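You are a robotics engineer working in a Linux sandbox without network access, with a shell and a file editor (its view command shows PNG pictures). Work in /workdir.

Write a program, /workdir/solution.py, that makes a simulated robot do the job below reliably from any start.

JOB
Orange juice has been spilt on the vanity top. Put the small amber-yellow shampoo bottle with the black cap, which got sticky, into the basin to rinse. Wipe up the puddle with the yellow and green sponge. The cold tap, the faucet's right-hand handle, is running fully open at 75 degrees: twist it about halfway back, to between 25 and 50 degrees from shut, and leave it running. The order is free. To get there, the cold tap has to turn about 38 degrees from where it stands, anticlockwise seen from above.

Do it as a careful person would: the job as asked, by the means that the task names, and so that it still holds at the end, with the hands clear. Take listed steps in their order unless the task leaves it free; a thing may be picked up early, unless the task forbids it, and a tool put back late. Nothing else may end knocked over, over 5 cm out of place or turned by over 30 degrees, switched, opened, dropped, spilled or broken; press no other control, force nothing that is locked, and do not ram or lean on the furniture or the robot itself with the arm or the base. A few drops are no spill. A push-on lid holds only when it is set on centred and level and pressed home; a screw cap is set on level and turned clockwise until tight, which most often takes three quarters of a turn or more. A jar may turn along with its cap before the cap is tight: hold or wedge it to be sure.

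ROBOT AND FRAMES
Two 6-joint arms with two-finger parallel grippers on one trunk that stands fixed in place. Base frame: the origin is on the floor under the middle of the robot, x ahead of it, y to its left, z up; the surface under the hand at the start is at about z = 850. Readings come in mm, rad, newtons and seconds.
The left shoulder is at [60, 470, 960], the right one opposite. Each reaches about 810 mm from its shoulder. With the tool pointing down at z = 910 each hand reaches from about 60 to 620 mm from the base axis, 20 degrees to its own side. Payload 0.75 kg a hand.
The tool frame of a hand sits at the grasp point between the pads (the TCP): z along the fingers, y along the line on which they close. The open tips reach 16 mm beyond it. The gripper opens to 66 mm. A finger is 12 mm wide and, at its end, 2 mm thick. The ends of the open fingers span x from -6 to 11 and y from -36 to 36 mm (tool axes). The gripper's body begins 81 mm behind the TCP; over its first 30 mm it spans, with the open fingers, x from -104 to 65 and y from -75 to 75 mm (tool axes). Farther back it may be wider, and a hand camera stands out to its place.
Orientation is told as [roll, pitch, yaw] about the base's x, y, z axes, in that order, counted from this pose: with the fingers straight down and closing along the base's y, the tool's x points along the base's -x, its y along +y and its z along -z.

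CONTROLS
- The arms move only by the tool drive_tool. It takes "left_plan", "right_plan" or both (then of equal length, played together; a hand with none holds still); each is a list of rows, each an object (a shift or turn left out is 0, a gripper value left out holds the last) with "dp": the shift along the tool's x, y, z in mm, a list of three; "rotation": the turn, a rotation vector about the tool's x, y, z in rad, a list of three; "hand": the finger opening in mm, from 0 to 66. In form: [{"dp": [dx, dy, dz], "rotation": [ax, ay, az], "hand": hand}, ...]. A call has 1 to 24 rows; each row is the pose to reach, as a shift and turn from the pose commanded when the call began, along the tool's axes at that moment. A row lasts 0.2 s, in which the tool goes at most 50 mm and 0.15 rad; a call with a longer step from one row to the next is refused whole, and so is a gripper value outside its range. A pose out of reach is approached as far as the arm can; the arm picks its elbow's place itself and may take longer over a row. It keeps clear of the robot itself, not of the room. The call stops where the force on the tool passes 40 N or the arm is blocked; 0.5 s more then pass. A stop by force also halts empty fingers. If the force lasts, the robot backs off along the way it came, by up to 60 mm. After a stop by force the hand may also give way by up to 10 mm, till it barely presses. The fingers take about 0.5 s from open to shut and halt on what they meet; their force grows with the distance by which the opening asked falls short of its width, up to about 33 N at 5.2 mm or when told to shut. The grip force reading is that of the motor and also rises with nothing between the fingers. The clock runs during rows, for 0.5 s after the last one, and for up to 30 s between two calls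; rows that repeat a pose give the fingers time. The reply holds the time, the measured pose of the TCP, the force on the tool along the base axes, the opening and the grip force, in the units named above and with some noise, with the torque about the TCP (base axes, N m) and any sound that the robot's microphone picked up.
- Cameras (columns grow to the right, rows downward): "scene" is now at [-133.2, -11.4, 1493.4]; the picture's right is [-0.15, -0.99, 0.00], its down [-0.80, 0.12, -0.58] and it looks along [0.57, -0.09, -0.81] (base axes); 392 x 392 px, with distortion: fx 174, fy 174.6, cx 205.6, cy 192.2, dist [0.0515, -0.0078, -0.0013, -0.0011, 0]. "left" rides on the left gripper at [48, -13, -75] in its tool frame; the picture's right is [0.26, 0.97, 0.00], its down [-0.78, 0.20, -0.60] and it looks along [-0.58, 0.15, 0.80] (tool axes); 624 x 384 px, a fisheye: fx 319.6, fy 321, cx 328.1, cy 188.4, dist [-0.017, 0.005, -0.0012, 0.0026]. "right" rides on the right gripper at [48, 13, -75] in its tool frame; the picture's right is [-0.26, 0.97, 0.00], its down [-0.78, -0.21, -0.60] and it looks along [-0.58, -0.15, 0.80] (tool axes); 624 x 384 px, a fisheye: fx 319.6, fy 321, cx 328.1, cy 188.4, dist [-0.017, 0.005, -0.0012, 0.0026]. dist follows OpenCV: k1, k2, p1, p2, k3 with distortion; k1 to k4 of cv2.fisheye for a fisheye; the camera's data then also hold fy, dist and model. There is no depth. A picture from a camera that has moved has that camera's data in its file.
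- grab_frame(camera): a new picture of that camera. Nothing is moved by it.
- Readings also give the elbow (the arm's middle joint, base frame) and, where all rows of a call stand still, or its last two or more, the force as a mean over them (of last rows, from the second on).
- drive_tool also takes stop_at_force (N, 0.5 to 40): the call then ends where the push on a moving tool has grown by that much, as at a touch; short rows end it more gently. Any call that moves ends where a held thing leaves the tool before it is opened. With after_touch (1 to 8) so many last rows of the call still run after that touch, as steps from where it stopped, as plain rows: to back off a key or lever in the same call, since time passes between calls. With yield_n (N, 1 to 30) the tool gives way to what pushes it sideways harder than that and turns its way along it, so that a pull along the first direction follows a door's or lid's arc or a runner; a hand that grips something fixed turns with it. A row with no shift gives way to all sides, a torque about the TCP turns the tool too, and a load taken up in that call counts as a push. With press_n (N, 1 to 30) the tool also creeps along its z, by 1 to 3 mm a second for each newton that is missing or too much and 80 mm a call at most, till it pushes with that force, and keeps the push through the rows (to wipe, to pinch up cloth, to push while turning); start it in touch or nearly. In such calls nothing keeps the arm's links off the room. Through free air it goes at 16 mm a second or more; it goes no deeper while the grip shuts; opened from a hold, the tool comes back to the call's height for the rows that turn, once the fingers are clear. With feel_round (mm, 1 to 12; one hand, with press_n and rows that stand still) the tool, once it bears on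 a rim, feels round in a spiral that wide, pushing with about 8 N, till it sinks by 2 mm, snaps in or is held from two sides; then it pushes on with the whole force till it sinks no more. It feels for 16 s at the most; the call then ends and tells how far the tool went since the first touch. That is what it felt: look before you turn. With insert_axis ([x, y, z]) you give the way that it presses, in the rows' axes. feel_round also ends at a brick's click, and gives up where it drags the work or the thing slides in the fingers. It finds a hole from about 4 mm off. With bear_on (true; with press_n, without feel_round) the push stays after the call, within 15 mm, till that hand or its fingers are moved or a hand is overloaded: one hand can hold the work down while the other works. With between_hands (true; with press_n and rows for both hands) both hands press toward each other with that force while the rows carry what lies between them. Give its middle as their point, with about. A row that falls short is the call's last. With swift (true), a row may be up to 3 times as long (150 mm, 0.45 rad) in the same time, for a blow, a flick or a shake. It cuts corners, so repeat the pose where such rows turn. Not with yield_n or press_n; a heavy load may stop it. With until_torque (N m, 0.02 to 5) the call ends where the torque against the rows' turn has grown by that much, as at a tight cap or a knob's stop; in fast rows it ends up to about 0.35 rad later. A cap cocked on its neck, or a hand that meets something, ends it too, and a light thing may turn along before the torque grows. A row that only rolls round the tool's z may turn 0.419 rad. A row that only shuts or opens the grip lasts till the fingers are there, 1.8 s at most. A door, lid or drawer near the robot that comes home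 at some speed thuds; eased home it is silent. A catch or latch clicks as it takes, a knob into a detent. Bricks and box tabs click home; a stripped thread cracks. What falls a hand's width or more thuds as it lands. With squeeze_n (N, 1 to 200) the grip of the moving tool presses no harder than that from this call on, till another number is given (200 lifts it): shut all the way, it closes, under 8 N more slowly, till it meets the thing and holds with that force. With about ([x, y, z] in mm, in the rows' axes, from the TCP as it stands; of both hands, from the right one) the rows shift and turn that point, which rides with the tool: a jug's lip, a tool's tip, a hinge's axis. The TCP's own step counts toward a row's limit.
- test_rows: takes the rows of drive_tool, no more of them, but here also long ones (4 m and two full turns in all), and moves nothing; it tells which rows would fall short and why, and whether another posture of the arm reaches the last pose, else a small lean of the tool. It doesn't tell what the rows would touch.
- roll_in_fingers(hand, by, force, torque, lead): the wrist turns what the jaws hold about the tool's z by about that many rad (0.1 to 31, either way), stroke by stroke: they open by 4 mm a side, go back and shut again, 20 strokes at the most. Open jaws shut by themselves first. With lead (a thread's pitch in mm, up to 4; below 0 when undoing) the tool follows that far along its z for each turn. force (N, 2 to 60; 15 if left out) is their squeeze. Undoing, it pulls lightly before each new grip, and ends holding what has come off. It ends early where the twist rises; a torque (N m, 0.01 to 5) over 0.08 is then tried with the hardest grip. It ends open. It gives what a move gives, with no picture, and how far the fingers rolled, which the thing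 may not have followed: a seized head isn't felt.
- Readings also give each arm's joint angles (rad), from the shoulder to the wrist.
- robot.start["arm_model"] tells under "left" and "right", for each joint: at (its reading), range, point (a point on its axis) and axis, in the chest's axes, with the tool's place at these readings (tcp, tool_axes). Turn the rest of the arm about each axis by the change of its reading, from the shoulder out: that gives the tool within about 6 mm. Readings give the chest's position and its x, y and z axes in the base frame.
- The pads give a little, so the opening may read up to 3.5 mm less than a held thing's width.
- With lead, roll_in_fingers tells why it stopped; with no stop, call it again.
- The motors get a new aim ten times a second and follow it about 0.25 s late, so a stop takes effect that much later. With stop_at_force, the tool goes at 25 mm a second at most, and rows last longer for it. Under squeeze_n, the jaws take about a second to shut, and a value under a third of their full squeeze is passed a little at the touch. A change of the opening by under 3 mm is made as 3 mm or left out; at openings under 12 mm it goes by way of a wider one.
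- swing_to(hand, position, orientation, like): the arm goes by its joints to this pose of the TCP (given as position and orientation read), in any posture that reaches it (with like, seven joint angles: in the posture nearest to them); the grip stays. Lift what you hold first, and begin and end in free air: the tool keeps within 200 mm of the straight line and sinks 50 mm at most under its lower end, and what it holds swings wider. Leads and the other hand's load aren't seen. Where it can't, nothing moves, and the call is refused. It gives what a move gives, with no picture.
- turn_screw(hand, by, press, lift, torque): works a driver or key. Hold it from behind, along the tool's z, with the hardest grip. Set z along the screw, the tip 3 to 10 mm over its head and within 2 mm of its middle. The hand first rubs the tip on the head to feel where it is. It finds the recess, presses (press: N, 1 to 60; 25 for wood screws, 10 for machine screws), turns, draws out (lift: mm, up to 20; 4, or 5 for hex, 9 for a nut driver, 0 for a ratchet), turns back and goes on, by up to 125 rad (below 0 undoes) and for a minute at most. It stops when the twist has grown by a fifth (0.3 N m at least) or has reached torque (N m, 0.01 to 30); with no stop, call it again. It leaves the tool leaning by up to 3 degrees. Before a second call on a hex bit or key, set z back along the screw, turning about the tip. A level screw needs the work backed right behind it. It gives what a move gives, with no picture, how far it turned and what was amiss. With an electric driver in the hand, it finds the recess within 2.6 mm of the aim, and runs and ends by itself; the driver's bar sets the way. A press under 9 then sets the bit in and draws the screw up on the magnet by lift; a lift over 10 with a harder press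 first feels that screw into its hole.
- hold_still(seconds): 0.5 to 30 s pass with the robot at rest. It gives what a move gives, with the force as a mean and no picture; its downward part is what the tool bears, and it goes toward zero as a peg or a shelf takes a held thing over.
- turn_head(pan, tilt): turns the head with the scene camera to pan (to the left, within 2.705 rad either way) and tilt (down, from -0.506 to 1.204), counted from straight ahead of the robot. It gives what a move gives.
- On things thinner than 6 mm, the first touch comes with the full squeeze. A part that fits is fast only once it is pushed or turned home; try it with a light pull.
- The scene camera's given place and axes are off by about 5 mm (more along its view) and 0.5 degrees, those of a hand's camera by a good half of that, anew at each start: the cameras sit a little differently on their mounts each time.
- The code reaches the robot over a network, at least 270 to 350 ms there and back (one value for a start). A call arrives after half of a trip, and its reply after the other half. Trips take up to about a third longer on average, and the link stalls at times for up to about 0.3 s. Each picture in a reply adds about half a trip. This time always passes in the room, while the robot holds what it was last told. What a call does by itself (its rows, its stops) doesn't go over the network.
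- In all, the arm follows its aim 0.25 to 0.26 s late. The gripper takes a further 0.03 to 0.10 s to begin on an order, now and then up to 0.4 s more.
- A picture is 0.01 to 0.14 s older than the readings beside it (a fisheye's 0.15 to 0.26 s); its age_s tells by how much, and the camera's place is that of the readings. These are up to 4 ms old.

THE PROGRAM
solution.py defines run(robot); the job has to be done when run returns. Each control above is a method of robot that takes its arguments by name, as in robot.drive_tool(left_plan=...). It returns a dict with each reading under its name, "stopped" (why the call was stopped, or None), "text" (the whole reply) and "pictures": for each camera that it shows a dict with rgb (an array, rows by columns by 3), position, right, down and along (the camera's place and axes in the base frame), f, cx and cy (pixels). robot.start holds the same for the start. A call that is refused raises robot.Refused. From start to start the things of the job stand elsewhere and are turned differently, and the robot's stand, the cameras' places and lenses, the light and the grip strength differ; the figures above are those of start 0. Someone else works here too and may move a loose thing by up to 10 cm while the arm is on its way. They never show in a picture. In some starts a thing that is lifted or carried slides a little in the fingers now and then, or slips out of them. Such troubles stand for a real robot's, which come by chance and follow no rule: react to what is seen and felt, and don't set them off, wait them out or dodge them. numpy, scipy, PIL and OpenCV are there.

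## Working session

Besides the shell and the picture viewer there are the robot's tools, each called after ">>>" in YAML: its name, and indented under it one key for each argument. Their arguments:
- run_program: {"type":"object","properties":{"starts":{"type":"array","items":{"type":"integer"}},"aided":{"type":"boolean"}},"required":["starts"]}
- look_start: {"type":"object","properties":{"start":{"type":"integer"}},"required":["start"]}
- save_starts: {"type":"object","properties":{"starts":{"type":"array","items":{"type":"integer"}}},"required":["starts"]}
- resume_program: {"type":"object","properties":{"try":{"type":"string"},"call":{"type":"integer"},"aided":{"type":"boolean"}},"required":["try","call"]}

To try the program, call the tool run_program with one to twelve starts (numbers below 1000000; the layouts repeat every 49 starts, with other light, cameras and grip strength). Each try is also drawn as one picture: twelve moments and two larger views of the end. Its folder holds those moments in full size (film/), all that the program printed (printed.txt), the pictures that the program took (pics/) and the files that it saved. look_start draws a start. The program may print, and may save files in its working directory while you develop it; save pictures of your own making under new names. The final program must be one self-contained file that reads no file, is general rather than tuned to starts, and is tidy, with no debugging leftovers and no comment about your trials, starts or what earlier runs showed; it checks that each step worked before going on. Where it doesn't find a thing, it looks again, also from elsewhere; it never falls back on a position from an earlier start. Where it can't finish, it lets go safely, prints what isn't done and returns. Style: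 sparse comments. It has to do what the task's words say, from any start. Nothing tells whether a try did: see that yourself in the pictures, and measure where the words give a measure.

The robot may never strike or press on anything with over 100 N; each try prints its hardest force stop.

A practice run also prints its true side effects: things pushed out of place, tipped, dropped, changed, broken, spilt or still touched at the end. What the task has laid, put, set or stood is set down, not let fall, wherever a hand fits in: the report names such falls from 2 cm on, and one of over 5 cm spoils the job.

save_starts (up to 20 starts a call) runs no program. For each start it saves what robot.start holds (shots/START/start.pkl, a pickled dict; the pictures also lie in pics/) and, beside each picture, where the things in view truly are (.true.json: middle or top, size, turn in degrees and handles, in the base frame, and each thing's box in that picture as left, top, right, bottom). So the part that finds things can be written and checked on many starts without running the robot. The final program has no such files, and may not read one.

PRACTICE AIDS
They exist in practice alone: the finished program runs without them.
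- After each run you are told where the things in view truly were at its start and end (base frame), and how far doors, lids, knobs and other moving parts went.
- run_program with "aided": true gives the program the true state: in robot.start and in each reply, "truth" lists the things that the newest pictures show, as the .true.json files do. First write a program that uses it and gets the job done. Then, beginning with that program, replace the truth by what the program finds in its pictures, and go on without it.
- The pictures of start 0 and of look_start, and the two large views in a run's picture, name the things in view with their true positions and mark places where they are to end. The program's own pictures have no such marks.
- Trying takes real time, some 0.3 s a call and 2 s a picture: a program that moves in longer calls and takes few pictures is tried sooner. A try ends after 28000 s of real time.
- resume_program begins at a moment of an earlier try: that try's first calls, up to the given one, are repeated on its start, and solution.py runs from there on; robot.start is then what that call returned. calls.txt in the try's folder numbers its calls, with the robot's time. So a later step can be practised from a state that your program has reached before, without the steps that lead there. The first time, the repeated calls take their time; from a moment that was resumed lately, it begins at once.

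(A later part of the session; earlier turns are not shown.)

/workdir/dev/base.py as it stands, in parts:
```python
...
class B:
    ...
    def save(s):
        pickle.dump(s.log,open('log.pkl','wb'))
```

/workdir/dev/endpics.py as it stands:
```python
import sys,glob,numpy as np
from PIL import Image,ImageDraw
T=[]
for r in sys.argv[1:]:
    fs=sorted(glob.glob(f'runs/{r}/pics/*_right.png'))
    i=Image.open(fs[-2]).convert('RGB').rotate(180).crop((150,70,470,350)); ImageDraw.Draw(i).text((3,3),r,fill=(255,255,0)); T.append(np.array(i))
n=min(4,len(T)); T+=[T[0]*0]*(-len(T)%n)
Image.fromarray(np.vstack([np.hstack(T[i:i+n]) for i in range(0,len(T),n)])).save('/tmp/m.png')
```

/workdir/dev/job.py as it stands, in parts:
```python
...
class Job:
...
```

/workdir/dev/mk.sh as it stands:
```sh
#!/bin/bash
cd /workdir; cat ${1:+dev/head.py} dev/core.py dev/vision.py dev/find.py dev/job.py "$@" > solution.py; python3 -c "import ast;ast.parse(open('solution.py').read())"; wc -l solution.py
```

View /tmp/m.png

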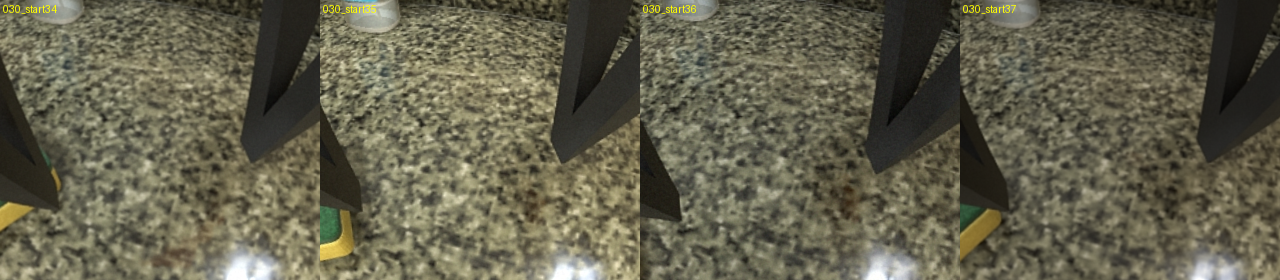

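View /workdir/runs/030_start36/film.png

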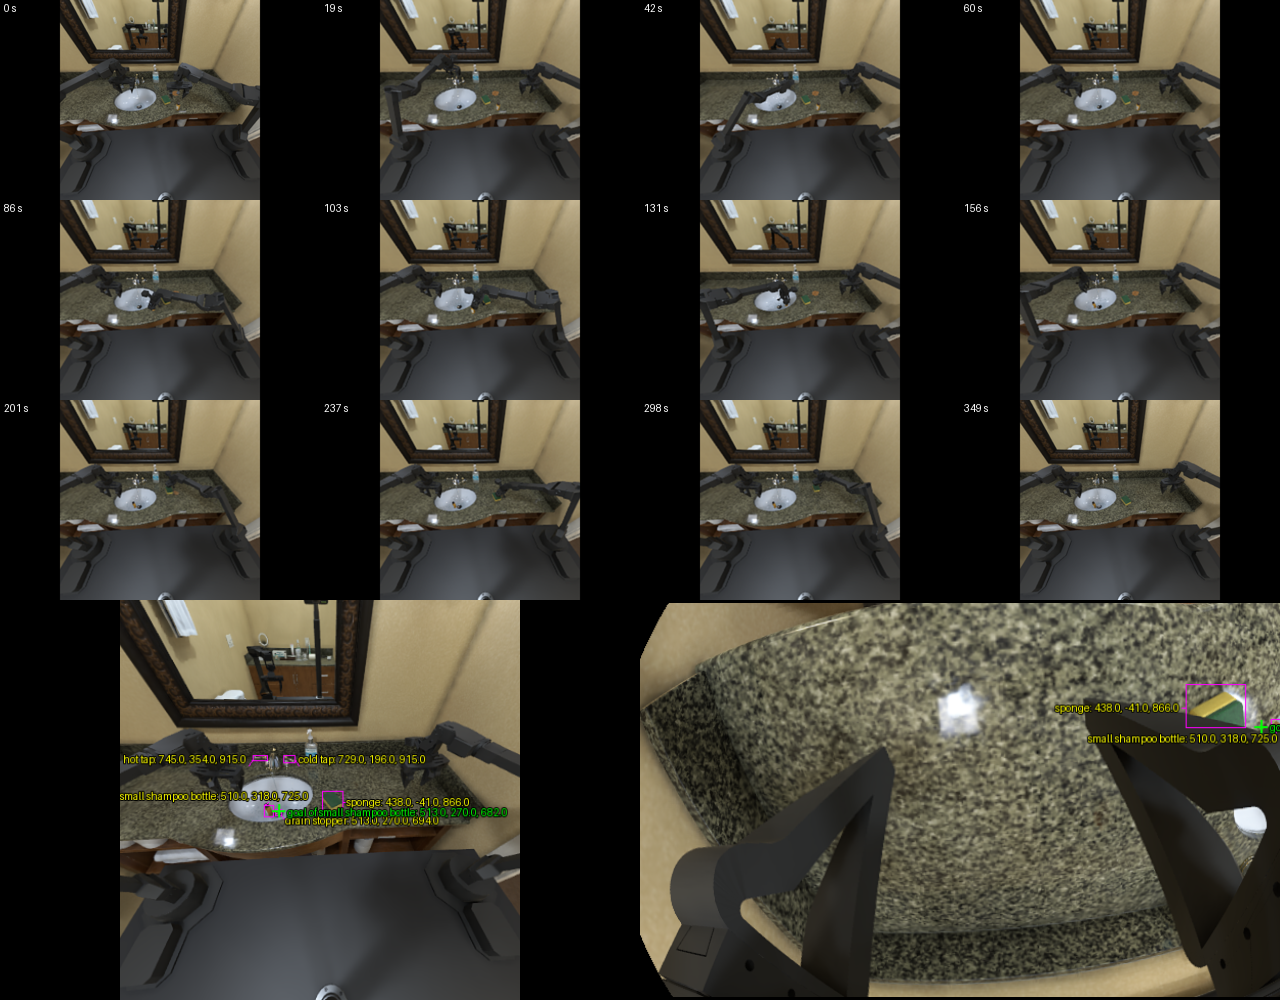

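>>> run_program:
  starts: [38,39,40,41]

```text
start 38: the program ran to its end; ended at 344 s after 205 calls; force stops 0; side effects: none; picture: runs/031_start38/film.png
truly, at the start (base frame, mm): small shampoo bottle middle [382.0, -38.0, 893.0], turned 75.0 degrees; basin top [513.0, 270.0, 682.0], turned -90.0 degrees; sponge middle [510.0, -26.0, 866.0]; cold tap middle [720.0, 210.0, 915.0], turned to 75.0 degrees (shut 0.0, open 75.0); lid middle [382.0, -38.0, 932.0], turned 75.0 degrees; drain stopper middle [513.0, 270.0, 694.0], slid to 0.0 (shut 0.0, open 10.0); sanitiser pump middle [763.0, 62.0, 1059.0], slid to -0.0 (shut 0.0, open 13.0); hot tap middle [745.0, 354.0, 915.0], turned to 0.0 degrees (shut 0.0, open 75.0); drain knob middle [774.0, 278.0, 930.0], slid to -0.0 (shut 0.0, open 30.0); hand sanitiser bottle middle [767.0, 61.0, 941.0], turned -98.0 degrees
truly, at the end (base frame, mm): small shampoo bottle middle [511.0, 321.0, 725.0], turned 53.0 degrees; basin top [513.0, 270.0, 682.0], turned -90.0 degrees; sponge middle [505.0, -29.0, 866.0]; cold tap middle [729.0, 196.0, 915.0], turned to 38.6 degrees (shut 0.0, open 75.0); lid middle [511.0, 321.0, 764.0], turned 53.0 degrees; drain stopper middle [513.0, 270.0, 694.0], slid to 0.0 (shut 0.0, open 10.0); hot tap middle [745.0, 354.0, 915.0], turned to 0.0 degrees (shut 0.0, open 75.0)
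truly, parts that move: cold tap turns from 0 (shut) to 75 (open) degrees: 75 at the start, 38.6 to 75 on the way, 38.6 at the end; drain stopper slides from 0 (shut) to 10 (open) mm: 0 at the start, 0 to 0 on the way, 0 at the end; sanitiser pump slides from 0 (shut) to 13 (open) mm: -0 at the start, -0 to -0 on the way, -0 at the end; hot tap turns from 0 (shut) to 75 (open) degrees: 0 at the start, 0 to 0 on the way, 0 at the end; drain knob slides from 0 (shut) to 30 (open) mm: -0 at the start, -0 to -0 on the way, -0 at the end

start 39: the program ran to its end; ended at 334 s after 198 calls; force stops 0; side effects: none; picture: runs/031_start39/film.png
truly, at the start (base frame, mm): small shampoo bottle middle [465.0, -206.0, 893.0], turned -103.0 degrees; basin top [513.0, 220.0, 682.0], turned -90.0 degrees; sponge middle [598.0, -91.0, 866.0]; cold tap middle [720.0, 160.0, 915.0], turned to 75.0 degrees (shut 0.0, open 75.0); lid middle [465.0, -206.0, 932.0], turned -103.0 degrees; drain stopper middle [513.0, 220.0, 694.0], slid to 0.0 (shut 0.0, open 10.0)
truly, at the end (base frame, mm): small shampoo bottle middle [513.0, 273.0, 725.0], turned -105.0 degrees; basin top [513.0, 220.0, 682.0], turned -90.0 degrees; sponge middle [596.0, -89.0, 866.0]; cold tap middle [727.0, 148.0, 915.0], turned to 42.2 degrees (shut 0.0, open 75.0); lid middle [513.0, 273.0, 764.0], turned -105.0 degrees; drain stopper middle [513.0, 220.0, 694.0], slid to 0.0 (shut 0.0, open 10.0); hot tap middle [745.0, 304.0, 915.0], turned to 0.0 degrees (shut 0.0, open 75.0)
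truly, parts that move: cold tap turns from 0 (shut) to 75 (open) degrees: 75 at the start, 42.2 to 75 on the way, 42.2 at the end; drain stopper slides from 0 (shut) to 10 (open) mm: 0 at the start, 0 to 0 on the way, 0 at the end; hot tap turns from 0 (shut) to 75 (open) degrees: 0 at the start, 0 to 0 on the way, 0 at the end; sanitiser pump slides from 0 (shut) to 13 (open) mm: -0 at the start, -0 to -0 on the way, -0 at the end; drain knob slides from 0 (shut) to 30 (open) mm: -0 at the start, -0 to -0 on the way, -0 at the end

start 40: the program ran to its end; ended at 335 s after 198 calls; force stops 0; side effects: none; picture: runs/031_start40/film.png
truly, at the start (base frame, mm): small shampoo bottle middle [330.0, -230.0, 893.0], turned -46.0 degrees; basin top [513.0, 220.0, 682.0], turned -90.0 degrees; sponge middle [388.0, -128.0, 866.0]; cold tap middle [720.0, 160.0, 915.0], turned to 75.0 degrees (shut 0.0, open 75.0); lid middle [330.0, -230.0, 932.0], turned -46.0 degrees; drain stopper middle [513.0, 220.0, 694.0], slid to 0.0 (shut 0.0, open 10.0); sanitiser pump middle [763.0, 12.0, 1059.0], slid to -0.0 (shut 0.0, open 13.0)
truly, at the end (base frame, mm): small shampoo bottle middle [508.0, 271.0, 725.0], turned -56.0 degrees; basin top [513.0, 220.0, 682.0], turned -90.0 degrees; sponge middle [383.0, -133.0, 866.0]; cold tap middle [729.0, 146.0, 915.0], turned to 37.0 degrees (shut 0.0, open 75.0); lid middle [508.0, 271.0, 764.0], turned -56.0 degrees; drain stopper middle [513.0, 220.0, 694.0], slid to 0.0 (shut 0.0, open 10.0)
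truly, parts that move: cold tap turns from 0 (shut) to 75 (open) degrees: 75 at the start, 37 to 75 on the way, 37 at the end; drain stopper slides from 0 (shut) to 10 (open) mm: 0 at the start, 0 to 0 on the way, 0 at the end; sanitiser pump slides from 0 (shut) to 13 (open) mm: -0 at the start, -0 to -0 on the way, -0 at the end; hot tap turns from 0 (shut) to 75 (open) degrees: 0 at the start, 0 to 0 on the way, 0 at the end; drain knob slides from 0 (shut) to 30 (open) mm: -0 at the start, -0 to -0 on the way, -0 at the end

start 41: the program ran to its end; ended at 346 s after 209 calls; force stops 0; side effects: none; picture: runs/031_start41/film.png
truly, at the start (base frame, mm): small shampoo bottle middle [407.0, -53.0, 893.0], turned 3.0 degrees; basin top [513.0, 270.0, 682.0], turned -90.0 degrees; sponge middle [483.0, -21.0, 866.0]; cold tap middle [720.0, 210.0, 915.0], turned to 75.0 degrees (shut 0.0, open 75.0); lid middle [407.0, -53.0, 932.0], turned 3.0 degrees
truly, at the end (base frame, mm): small shampoo bottle middle [513.0, 320.0, 725.0], turned -15.0 degrees; basin top [513.0, 270.0, 682.0], turned -90.0 degrees; sponge middle [469.0, -21.0, 866.0]; cold tap middle [728.0, 197.0, 915.0], turned to 39.1 degrees (shut 0.0, open 75.0); lid middle [513.0, 320.0, 764.0], turned -15.0 degrees; drain stopper middle [513.0, 270.0, 694.0], slid to 0.0 (shut 0.0, open 10.0); hot tap middle [745.0, 354.0, 915.0], turned to 0.0 degrees (shut 0.0, open 75.0)
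truly, parts that move: cold tap turns from 0 (shut) to 75 (open) degrees: 75 at the start, 39.1 to 75 on the way, 39.1 at the end; drain stopper slides from 0 (shut) to 10 (open) mm: 0 at the start, 0 to 0 on the way, 0 at the end; sanitiser pump slides from 0 (shut) to 13 (open) mm: -0 at the start, -0 to -0 on the way, -0 at the end; drain knob slides from 0 (shut) to 30 (open) mm: -0 at the start, -0 to -0 on the way, -0 at the end; hot tap turns from 0 (shut) to 75 (open) degrees: 0 at the start, 0 to 0 on the way, 0 at the end
```

```bash
cd /workdir && cat runs/031_start*/printed.txt; python3 dev/endpics.py 031_start38 031_start39 031_start40 031_start41
```

```text
(no output)
```

View /tmp/m.png

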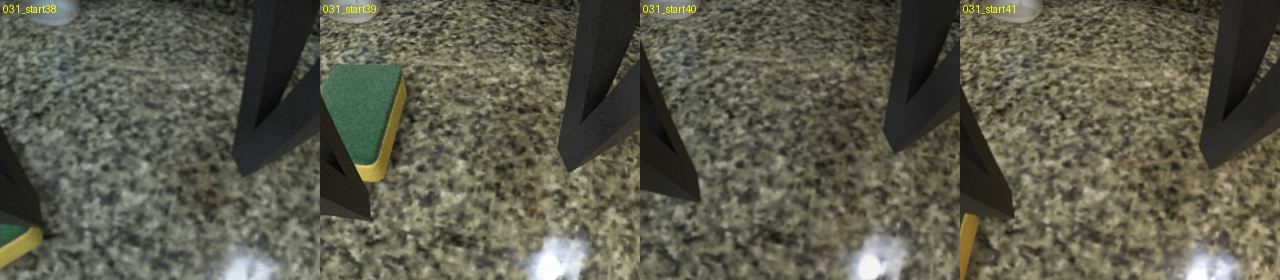

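>>> run_program:
  starts: [42,43,44,45]

```text
start 42: the program ran to its end; ended at 325 s after 205 calls; force stops 0; side effects: none; picture: runs/032_start42/film.png
truly, at the start (base frame, mm): small shampoo bottle middle [365.0, -249.0, 893.0], turned -1.0 degrees; basin top [513.0, 270.0, 682.0], turned -90.0 degrees; sponge middle [546.0, -31.0, 866.0]; cold tap middle [720.0, 210.0, 915.0], turned to 75.0 degrees (shut 0.0, open 75.0); lid middle [365.0, -249.0, 932.0], turned -1.0 degrees; sanitiser pump middle [763.0, 62.0, 1059.0], slid to -0.0 (shut 0.0, open 13.0)
truly, at the end (base frame, mm): small shampoo bottle middle [508.0, 320.0, 725.0], turned -5.0 degrees; basin top [513.0, 270.0, 682.0], turned -90.0 degrees; sponge middle [540.0, -29.0, 866.0]; cold tap middle [730.0, 196.0, 915.0], turned to 35.9 degrees (shut 0.0, open 75.0); lid middle [508.0, 320.0, 764.0], turned -5.0 degrees; drain stopper middle [513.0, 270.0, 694.0], slid to 0.0 (shut 0.0, open 10.0); hot tap middle [745.0, 354.0, 915.0], turned to 0.0 degrees (shut 0.0, open 75.0)
truly, parts that move: cold tap turns from 0 (shut) to 75 (open) degrees: 75 at the start, 35.9 to 75 on the way, 35.9 at the end; sanitiser pump slides from 0 (shut) to 13 (open) mm: -0 at the start, -0 to -0 on the way, -0 at the end; drain stopper slides from 0 (shut) to 10 (open) mm: 0 at the start, 0 to 0 on the way, 0 at the end; drain knob slides from 0 (shut) to 30 (open) mm: -0 at the start, -0 to -0 on the way, -0 at the end; hot tap turns from 0 (shut) to 75 (open) degrees: 0 at the start, 0 to 0 on the way, 0 at the end

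start 43: the program ran to its end; ended at 351 s after 215 calls; force stops 0; side effects: none; picture: runs/032_start43/film.png
truly, at the start (base frame, mm): small shampoo bottle middle [458.0, -235.0, 893.0], turned -45.0 degrees; basin top [513.0, 270.0, 682.0], turned -90.0 degrees; sponge middle [356.0, -51.0, 866.0]; cold tap middle [720.0, 210.0, 915.0], turned to 75.0 degrees (shut 0.0, open 75.0); lid middle [458.0, -235.0, 932.0], turned -45.0 degrees; drain stopper middle [513.0, 270.0, 694.0], slid to 0.0 (shut 0.0, open 10.0); hot tap middle [745.0, 354.0, 915.0], turned to 0.0 degrees (shut 0.0, open 75.0); sanitiser pump middle [763.0, 62.0, 1059.0], slid to -0.0 (shut 0.0, open 13.0)
truly, at the end (base frame, mm): small shampoo bottle middle [514.0, 320.0, 725.0], turned -46.0 degrees; basin top [513.0, 270.0, 682.0], turned -90.0 degrees; sponge middle [348.0, -56.0, 866.0]; cold tap middle [728.0, 197.0, 915.0], turned to 41.3 degrees (shut 0.0, open 75.0); lid middle [514.0, 320.0, 764.0], turned -46.0 degrees; drain stopper middle [513.0, 270.0, 694.0], slid to 0.0 (shut 0.0, open 10.0); hot tap middle [745.0, 354.0, 915.0], turned to 0.0 degrees (shut 0.0, open 75.0)
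truly, parts that move: cold tap turns from 0 (shut) to 75 (open) degrees: 75 at the start, 41.3 to 75 on the way, 41.3 at the end; drain stopper slides from 0 (shut) to 10 (open) mm: 0 at the start, 0 to 0 on the way, 0 at the end; hot tap turns from 0 (shut) to 75 (open) degrees: 0 at the start, 0 to 0 on the way, 0 at the end; sanitiser pump slides from 0 (shut) to 13 (open) mm: -0 at the start, -0 to -0 on the way, -0 at the end; drain knob slides from 0 (shut) to 30 (open) mm: -0 at the start, -0 to -0 on the way, -0 at the end

start 44: the program ran to its end; ended at 326 s after 204 calls; force stops 0; side effects: none; picture: runs/032_start44/film.png
truly, at the start (base frame, mm): small shampoo bottle middle [335.0, -191.0, 893.0], turned -44.0 degrees; basin top [513.0, 270.0, 682.0], turned -90.0 degrees; sponge middle [440.0, -160.0, 866.0]; cold tap middle [720.0, 210.0, 915.0], turned to 75.0 degrees (shut 0.0, open 75.0); lid middle [335.0, -191.0, 932.0], turned -44.0 degrees; drain stopper middle [513.0, 270.0, 694.0], slid to 0.0 (shut 0.0, open 10.0)
truly, at the end (base frame, mm): small shampoo bottle middle [511.0, 321.0, 725.0], turned -53.0 degrees; basin top [513.0, 270.0, 682.0], turned -90.0 degrees; sponge middle [419.0, -164.0, 866.0]; cold tap middle [729.0, 196.0, 915.0], turned to 37.4 degrees (shut 0.0, open 75.0); lid middle [511.0, 321.0, 764.0], turned -53.0 degrees; drain stopper middle [513.0, 270.0, 694.0], slid to 0.0 (shut 0.0, open 10.0); hot tap middle [745.0, 354.0, 915.0], turned to 0.0 degrees (shut 0.0, open 75.0)
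truly, parts that move: cold tap turns from 0 (shut) to 75 (open) degrees: 75 at the start, 37.4 to 75 on the way, 37.4 at the end; drain stopper slides from 0 (shut) to 10 (open) mm: 0 at the start, 0 to 0 on the way, 0 at the end; sanitiser pump slides from 0 (shut) to 13 (open) mm: -0 at the start, -0 to -0 on the way, -0 at the end; drain knob slides from 0 (shut) to 30 (open) mm: -0 at the start, -0 to -0 on the way, -0 at the end; hot tap turns from 0 (shut) to 75 (open) degrees: 0 at the start, 0 to 0 on the way, 0 at the end

start 45: the program ran to its end; ended at 337 s after 213 calls; force stops 0; side effects: none; picture: runs/032_start45/film.png
truly, at the start (base frame, mm): small shampoo bottle middle [400.0, -88.0, 893.0], turned 148.0 degrees; basin top [513.0, 220.0, 682.0], turned -90.0 degrees; sponge middle [538.0, -86.0, 866.0]; cold tap middle [720.0, 160.0, 915.0], turned to 75.0 degrees (shut 0.0, open 75.0); lid middle [400.0, -88.0, 932.0], turned 148.0 degrees; sanitiser pump middle [763.0, 12.0, 1059.0], slid to -0.0 (shut 0.0, open 13.0); hand sanitiser bottle middle [767.0, 11.0, 941.0], turned -98.0 degrees
truly, at the end (base frame, mm): small shampoo bottle middle [516.0, 273.0, 725.0], turned 134.0 degrees; basin top [513.0, 220.0, 682.0], turned -90.0 degrees; sponge middle [526.0, -74.0, 866.0]; cold tap middle [727.0, 147.0, 915.0], turned to 42.1 degrees (shut 0.0, open 75.0); lid middle [516.0, 273.0, 764.0], turned 134.0 degrees; drain stopper middle [513.0, 220.0, 694.0], slid to 0.0 (shut 0.0, open 10.0); hot tap middle [745.0, 304.0, 915.0], turned to 0.0 degrees (shut 0.0, open 75.0)
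truly, parts that move: cold tap turns from 0 (shut) to 75 (open) degrees: 75 at the start, 42.1 to 75 on the way, 42.1 at the end; sanitiser pump slides from 0 (shut) to 13 (open) mm: -0 at the start, -0 to -0 on the way, -0 at the end; drain stopper slides from 0 (shut) to 10 (open) mm: 0 at the start, 0 to 0 on the way, 0 at the end; hot tap turns from 0 (shut) to 75 (open) degrees: 0 at the start, 0 to 0 on the way, 0 at the end; drain knob slides from 0 (shut) to 30 (open) mm: -0 at the start, -0 to -0 on the way, -0 at the end
```

>>> run_program:
  starts: [46,47,48]

```text
start 46: the program ran to its end; ended at 349 s after 210 calls; force stops 0; side effects: none; picture: runs/033_start46/film.png
truly, at the start (base frame, mm): small shampoo bottle middle [322.0, -251.0, 893.0], turned 118.0 degrees; basin top [513.0, 270.0, 682.0], turned -90.0 degrees; sponge middle [396.0, -32.0, 866.0]; cold tap middle [720.0, 210.0, 915.0], turned to 75.0 degrees (shut 0.0, open 75.0); lid middle [322.0, -251.0, 932.0], turned 118.0 degrees; drain stopper middle [513.0, 270.0, 694.0], slid to 0.0 (shut 0.0, open 10.0)
truly, at the end (base frame, mm): small shampoo bottle middle [512.0, 323.0, 725.0], turned 108.0 degrees; basin top [513.0, 270.0, 682.0], turned -90.0 degrees; sponge middle [385.0, -33.0, 866.0]; cold tap middle [728.0, 197.0, 915.0], turned to 40.2 degrees (shut 0.0, open 75.0); lid middle [512.0, 323.0, 764.0], turned 108.0 degrees; drain stopper middle [513.0, 270.0, 694.0], slid to 0.0 (shut 0.0, open 10.0); hot tap middle [745.0, 354.0, 915.0], turned to 0.0 degrees (shut 0.0, open 75.0)
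truly, parts that move: cold tap turns from 0 (shut) to 75 (open) degrees: 75 at the start, 40.2 to 75 on the way, 40.2 at the end; drain stopper slides from 0 (shut) to 10 (open) mm: 0 at the start, 0 to 0 on the way, 0 at the end; sanitiser pump slides from 0 (shut) to 13 (open) mm: -0 at the start, -0 to -0 on the way, -0 at the end; drain knob slides from 0 (shut) to 30 (open) mm: -0 at the start, -0 to -0 on the way, -0 at the end; hot tap turns from 0 (shut) to 75 (open) degrees: 0 at the start, 0 to 0 on the way, 0 at the end

start 47: the program ran to its end; ended at 322 s after 191 calls; force stops 0; side effects: none; picture: runs/033_start47/film.png
truly, at the start (base frame, mm): small shampoo bottle middle [473.0, -214.0, 893.0], turned 89.0 degrees; basin top [513.0, 270.0, 682.0], turned -90.0 degrees; sponge middle [514.0, -31.0, 866.0]; cold tap middle [720.0, 210.0, 915.0], turned to 75.0 degrees (shut 0.0, open 75.0); lid middle [473.0, -214.0, 932.0], turned 89.0 degrees
truly, at the end (base frame, mm): small shampoo bottle middle [508.0, 318.0, 725.0], turned 81.0 degrees; basin top [513.0, 270.0, 682.0], turned -90.0 degrees; sponge middle [507.0, -30.0, 866.0]; cold tap middle [728.0, 197.0, 915.0], turned to 41.5 degrees (shut 0.0, open 75.0); lid middle [508.0, 318.0, 764.0], turned 81.0 degrees; drain stopper middle [513.0, 270.0, 694.0], slid to 0.0 (shut 0.0, open 10.0); hot tap middle [745.0, 354.0, 915.0], turned to 0.0 degrees (shut 0.0, open 75.0)
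truly, parts that move: cold tap turns from 0 (shut) to 75 (open) degrees: 75 at the start, 41.5 to 75 on the way, 41.5 at the end; drain stopper slides from 0 (shut) to 10 (open) mm: 0 at the start, 0 to 0 on the way, 0 at the end; sanitiser pump slides from 0 (shut) to 13 (open) mm: -0 at the start, -0 to -0 on the way, -0 at the end; drain knob slides from 0 (shut) to 30 (open) mm: -0 at the start, -0 to -0 on the way, -0 at the end; hot tap turns from 0 (shut) to 75 (open) degrees: 0 at the start, 0 to 0 on the way, 0 at the end

start 48: the program ran to its end; ended at 342 s after 208 calls; force stops 0; side effects: none; picture: runs/033_start48/film.png
truly, at the start (base frame, mm): small shampoo bottle middle [387.0, -232.0, 893.0], turned 160.0 degrees; basin top [513.0, 270.0, 682.0], turned -90.0 degrees; sponge middle [367.0, -65.0, 866.0]; cold tap middle [720.0, 210.0, 915.0], turned to 75.0 degrees (shut 0.0, open 75.0); lid middle [387.0, -232.0, 932.0], turned 160.0 degrees; drain stopper middle [513.0, 270.0, 694.0], slid to 0.0 (shut 0.0, open 10.0); hot tap middle [745.0, 354.0, 915.0], turned to 0.0 degrees (shut 0.0, open 75.0); drain knob middle [774.0, 278.0, 930.0], slid to -0.0 (shut 0.0, open 30.0); sanitiser pump middle [763.0, 62.0, 1059.0], slid to -0.0 (shut 0.0, open 13.0); hand sanitiser bottle middle [767.0, 61.0, 941.0], turned -98.0 degrees
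truly, at the end (base frame, mm): small shampoo bottle middle [511.0, 316.0, 725.0], turned 157.0 degrees; basin top [513.0, 270.0, 682.0], turned -90.0 degrees; sponge middle [362.0, -67.0, 866.0]; cold tap middle [729.0, 196.0, 915.0], turned to 36.7 degrees (shut 0.0, open 75.0); lid middle [511.0, 316.0, 764.0], turned 157.0 degrees; drain stopper middle [513.0, 270.0, 694.0], slid to 0.0 (shut 0.0, open 10.0); hot tap middle [745.0, 354.0, 915.0], turned to 0.0 degrees (shut 0.0, open 75.0)
truly, parts that move: cold tap turns from 0 (shut) to 75 (open) degrees: 75 at the start, 36.7 to 75 on the way, 36.7 at the end; drain stopper slides from 0 (shut) to 10 (open) mm: 0 at the start, 0 to 0 on the way, 0 at the end; hot tap turns from 0 (shut) to 75 (open) degrees: 0 at the start, 0 to 0 on the way, 0 at the end; drain knob slides from 0 (shut) to 30 (open) mm: -0 at the start, -0 to -0 on the way, -0 at the end; sanitiser pump slides from 0 (shut) to 13 (open) mm: -0 at the start, -0 to -0 on the way, -0 at the end
```

```bash
cd /workdir && cat runs/032_start*/printed.txt runs/033_start*/printed.txt; python3 dev/endpics.py 032_start42 032_start43 032_start44 032_start45 033_start46 033_start47 033_start48
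cat > dev/slips.py <<'E'
import sys,glob,numpy as np,cv2
from PIL import Image,ImageDraw
runs=sorted(glob.glob('runs/029_*')+glob.glob('runs/03[0-3]_*'))
rows=[]
for r in runs:
    T=[]
    for f in sorted(glob.glob(r+'/pics/*_[lr]*.png')):
        a=np.array(Image.open(f).convert('RGB')).astype(np.float32)
        l=np.log(a+6); amber=((l[...,1]-l[...,2])>0.7)&((l[...,0]-l[...,1])>0.25)
        if amber.sum()>7000:
            i=Image.open(f).convert('RGB').rotate(180).crop((150,0,470,384)).resize((110,132)); ImageDraw.Draw(i).text((2,2),r.split('start')[1]+' '+f.split('/')[-1][:5],fill=(0,255,255)); T.append(np.array(i))
    print(r,len(T)); rows.append(T)
n=max(map(len,rows))
M=[np.hstack(T+[T[0]*0]*(n-len(T))) for T in rows]
Image.fromarray(np.vstack(M[:9])).save('/tmp/s1.png');Image.fromarray(np.vstack(M[9:])).save('/tmp/s2.png')
E
python3 dev/slips.py
```

```text
runs/029_start12 10
runs/029_start16 5
runs/029_start4 9
runs/030_start34 9
runs/030_start35 7
runs/030_start36 5
runs/030_start37 6
runs/031_start38 7
runs/031_start39 6
runs/031_start40 6
runs/031_start41 7
runs/032_start42 9
runs/032_start43 10
runs/032_start44 9
runs/032_start45 7
runs/033_start46 9
runs/033_start47 9
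runs/033_start48 9
```

View /tmp/m.png

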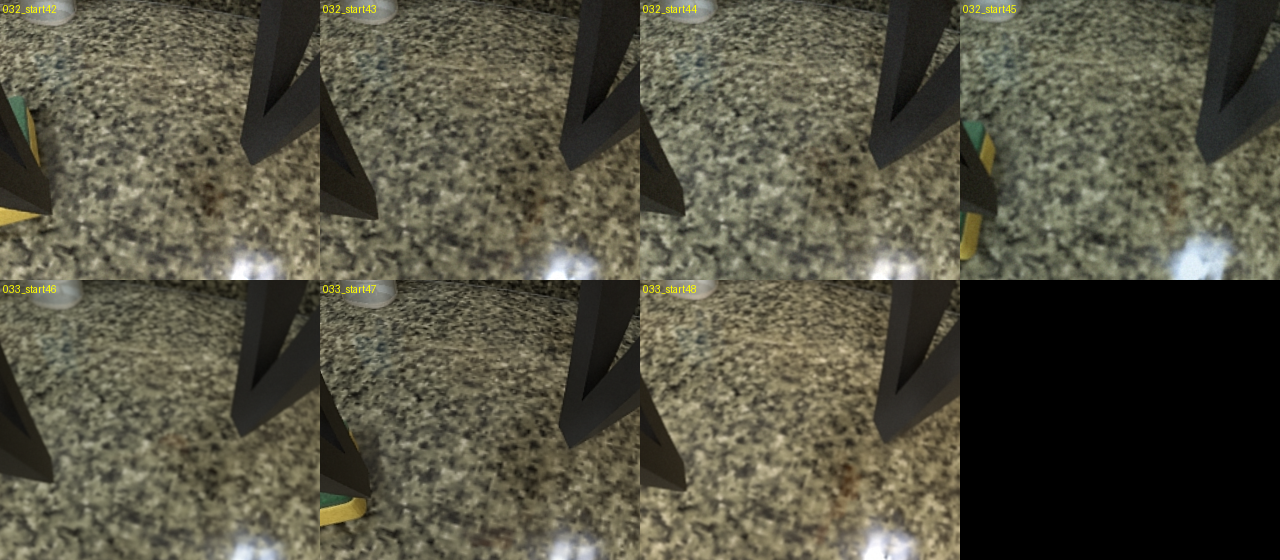

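View /tmp/s1.png

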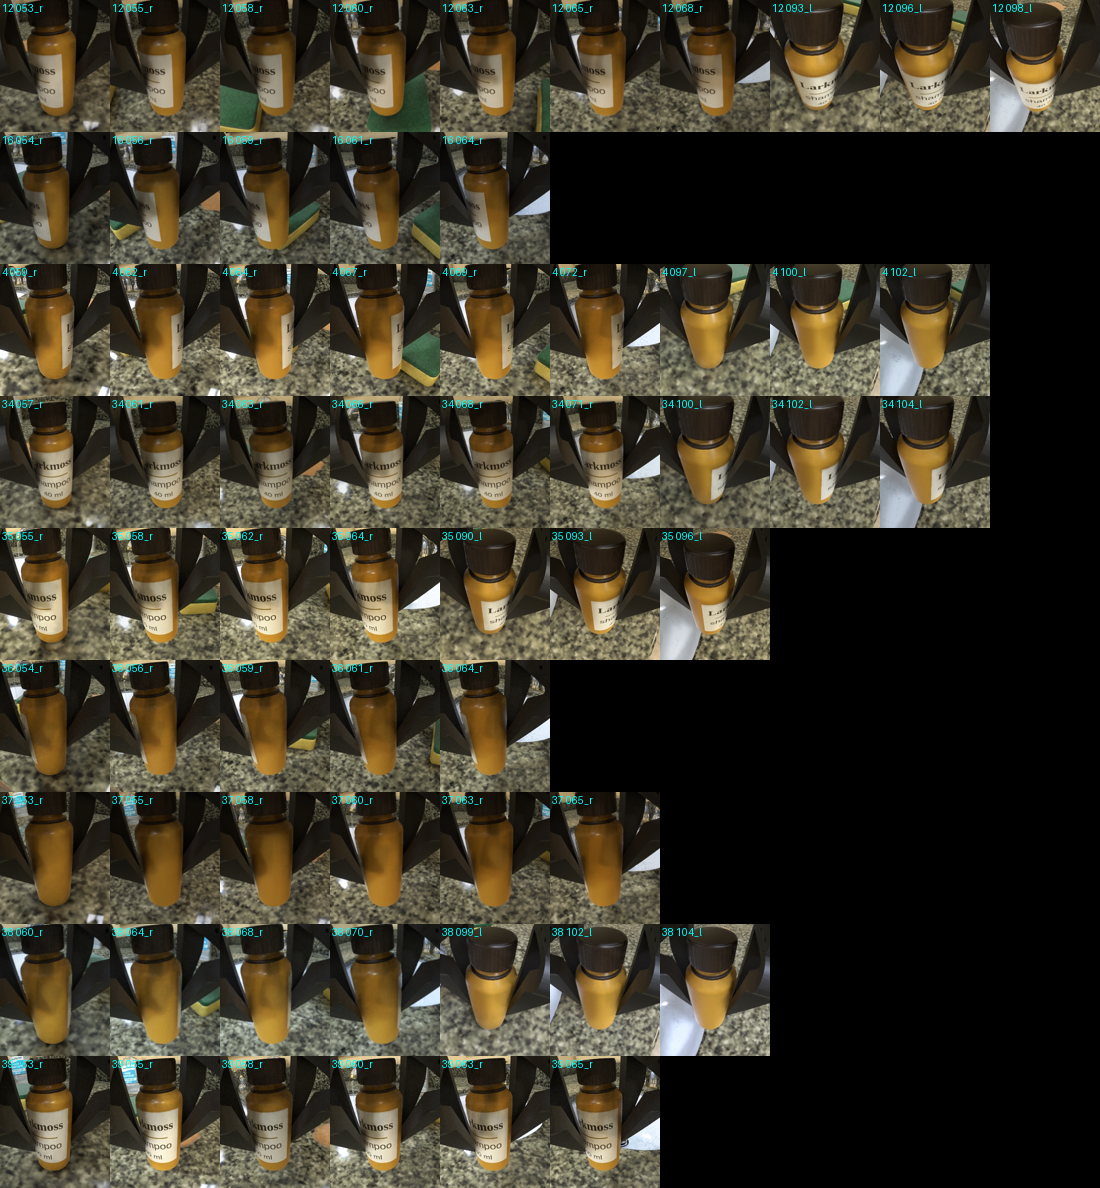

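View /tmp/s2.png

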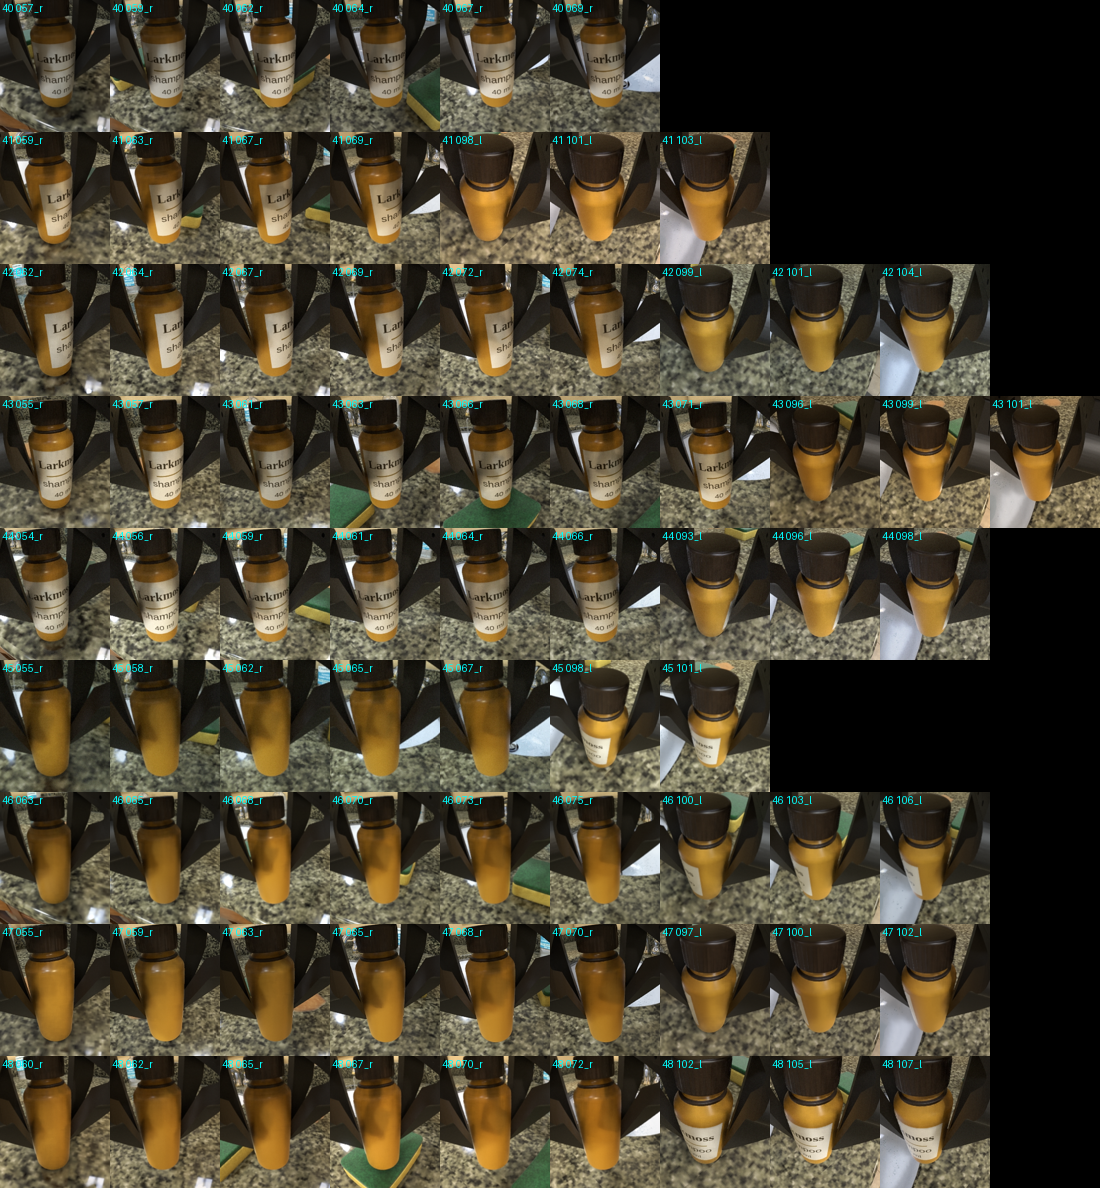

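```bash
cd /workdir && cp solution.py dev/clean_033.py && python3 - <<'E'
import glob,numpy as np
from PIL import Image,ImageDraw
rows=[]
for r in ['029_start12','029_start16','030_start36','030_start37','031_start39','031_start40','032_start45']:
    T=[]
    for f in sorted(glob.glob(f'runs/{r}/pics/*_left.png'))[-6:]:
        i=Image.open(f).convert('RGB').rotate(180).crop((150,0,470,384)).resize((150,180)); ImageDraw.Draw(i).text((2,2),r.split('start')[1]+' '+f.split('/')[-1][:5],fill=(0,255,255)); T.append(np.array(i))
    rows.append(np.hstack(T))
Image.fromarray(np.vstack(rows)).save('/tmp/s1.png')
E
cat dev/h1.py | head -40; cat dev/h2.py | head -40; cat dev/head.py
```

```text
Job.turn_tap=lambda s:None
Job.wipe=lambda s:None
_carry=Job.carry; _done=[]
def _c(self,arm,bottle,spot,R):
    if _done: return _carry(self,arm,bottle,spot,R)
    _done.append(1)
    rng=np.random.default_rng(int(abs(_T[_B]['centre'][0]*7+_T[_B]['centre'][1])))
    p,axes=arm.pose()
    bring(arm,p+25*UP,axes)
    a=rng.uniform(0,6.283)
    bring(arm,p+25*UP+[20,0,0],turn(rad(28)*heading(a))@axes)
    arm.grip(66); _p(_clock(),'DROPPED',deg(a),_truth(_B))
Job.carry=_c

Job.wipe=lambda s:None
_carry=Job.carry; _done=[]
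def _c(self,arm,bottle,spot,R):
    if _done: return _carry(self,arm,bottle,spot,R)
    _done.append(1)
    rng=np.random.default_rng(int(abs(_T[_B]['centre'][0]*7+_T[_B]['centre'][1])))
    p,axes=arm.pose()
    bring(arm,p+25*UP,axes)
    a=rng.uniform(0,6.283)
    bring(arm,p+25*UP+[20,0,0],turn(rad(28)*heading(a))@axes)
    arm.grip(66); _p(_clock(),'DROPPED',deg(a),_truth(_B))
Job.carry=_c
_pl=Job.push_lever; _n=[]
def _push(self,finial,start,end):
    _n.append(1)
    return _pl(self,finial,start,end-(9 if len(_n)==1 else 0))
Job.push_lever=_push
import os
os.environ["OMP_NUM_THREADS"]=os.environ["OPENBLAS_NUM_THREADS"]="1"
import cv2; cv2.setNumThreads(1)
```

View /tmp/s1.png

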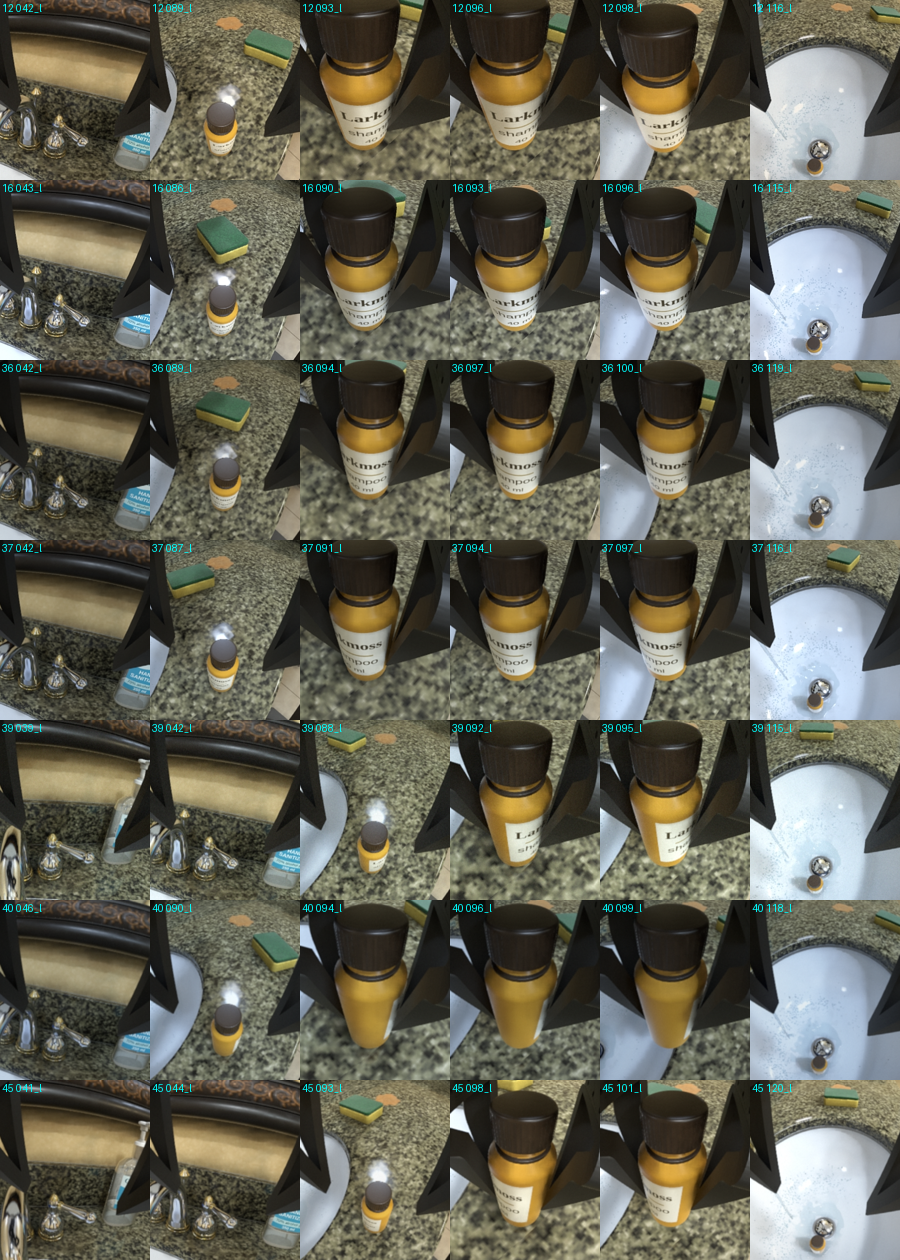

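```bash
cd /workdir && cat > dev/h3.py <<'E'

Job.wipe=lambda s:None
_hs=has_slid; _n=[]
def has_slid(before,after,bottle):
    if after.arm.side=='left':
        _n.append(1)
        if len(_n)==2:
            print('stub: slide reported'); return True
    return _hs(before,after,bottle)
_pick=Job.pick
def _pk(self,arm,bottle,lean):
    r=_pick(self,arm,bottle,lean); print('pick',arm.side,r[0].middle.round(),r[0].axis.round(1),r[1]); return r
Job.pick=_pk
E
dev/mk.sh dev/h3.py
```

```text
976 solution.py
```

>>> resume_program:
  try: "033_start48"
  call: 1

```text
start 48: the program crashed; ended at 4 s after 0 calls; force stops 0; side effects: sponge was laid on the spill, not wiped over it; picture: runs/034_start48/film.png
truly, at the start (base frame, mm): small shampoo bottle middle [387.0, -232.0, 893.0], turned 160.0 degrees; basin top [513.0, 270.0, 682.0], turned -90.0 degrees; sponge middle [367.0, -65.0, 866.0]; cold tap middle [720.0, 210.0, 915.0], turned to 75.0 degrees (shut 0.0, open 75.0); lid middle [387.0, -232.0, 932.0], turned 160.0 degrees; drain stopper middle [513.0, 270.0, 694.0], slid to 0.0 (shut 0.0, open 10.0); hot tap middle [745.0, 354.0, 915.0], turned to 0.0 degrees (shut 0.0, open 75.0); drain knob middle [774.0, 278.0, 930.0], slid to -0.0 (shut 0.0, open 30.0); sanitiser pump middle [763.0, 62.0, 1059.0], slid to -0.0 (shut 0.0, open 13.0); hand sanitiser bottle middle [767.0, 61.0, 941.0], turned -98.0 degrees
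truly, at the end (base frame, mm): small shampoo bottle middle [387.0, -232.0, 893.0], turned 160.0 degrees; basin top [513.0, 270.0, 682.0], turned -90.0 degrees; sponge middle [367.0, -65.0, 866.0]; cold tap middle [720.0, 210.0, 915.0], turned to 75.0 degrees (shut 0.0, open 75.0); lid middle [387.0, -232.0, 932.0], turned 160.0 degrees; drain stopper middle [513.0, 270.0, 694.0], slid to 0.0 (shut 0.0, open 10.0); hot tap middle [745.0, 354.0, 915.0], turned to 0.0 degrees (shut 0.0, open 75.0); drain knob middle [774.0, 278.0, 930.0], slid to -0.0 (shut 0.0, open 30.0); sanitiser pump middle [763.0, 62.0, 1059.0], slid to -0.0 (shut 0.0, open 13.0); hand sanitiser bottle middle [767.0, 61.0, 941.0], turned -98.0 degrees
truly, parts that move: cold tap turns from 0 (shut) to 75 (open) degrees: 75 at the start, 75 to 75 on the way, 75 at the end; drain stopper slides from 0 (shut) to 10 (open) mm: 0 at the start, 0 to 0 on the way, 0 at the end; hot tap turns from 0 (shut) to 75 (open) degrees: 0 at the start, 0 to 0 on the way, 0 at the end; drain knob slides from 0 (shut) to 30 (open) mm: -0 at the start, -0 to -0 on the way, -0 at the end; sanitiser pump slides from 0 (shut) to 13 (open) mm: -0 at the start, -0 to -0 on the way, -0 at the end
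Traceback (most recent call last):
  File "solution.py", line 955, in run
    job = Job(robot)
  File "solution.py", line 688, in __init__
    self.survey = Survey(robot, self.arms)
                  ~~~~~~^^^^^^^^^^^^^^^^^^
  File "solution.py", line 282, in __init__
    view = View(robot.start["pictures"][arm.side])
                ~~~~~~~~~~~~~~~~~~~~~~~^^^^^^^^^^
KeyError: 'left'
```

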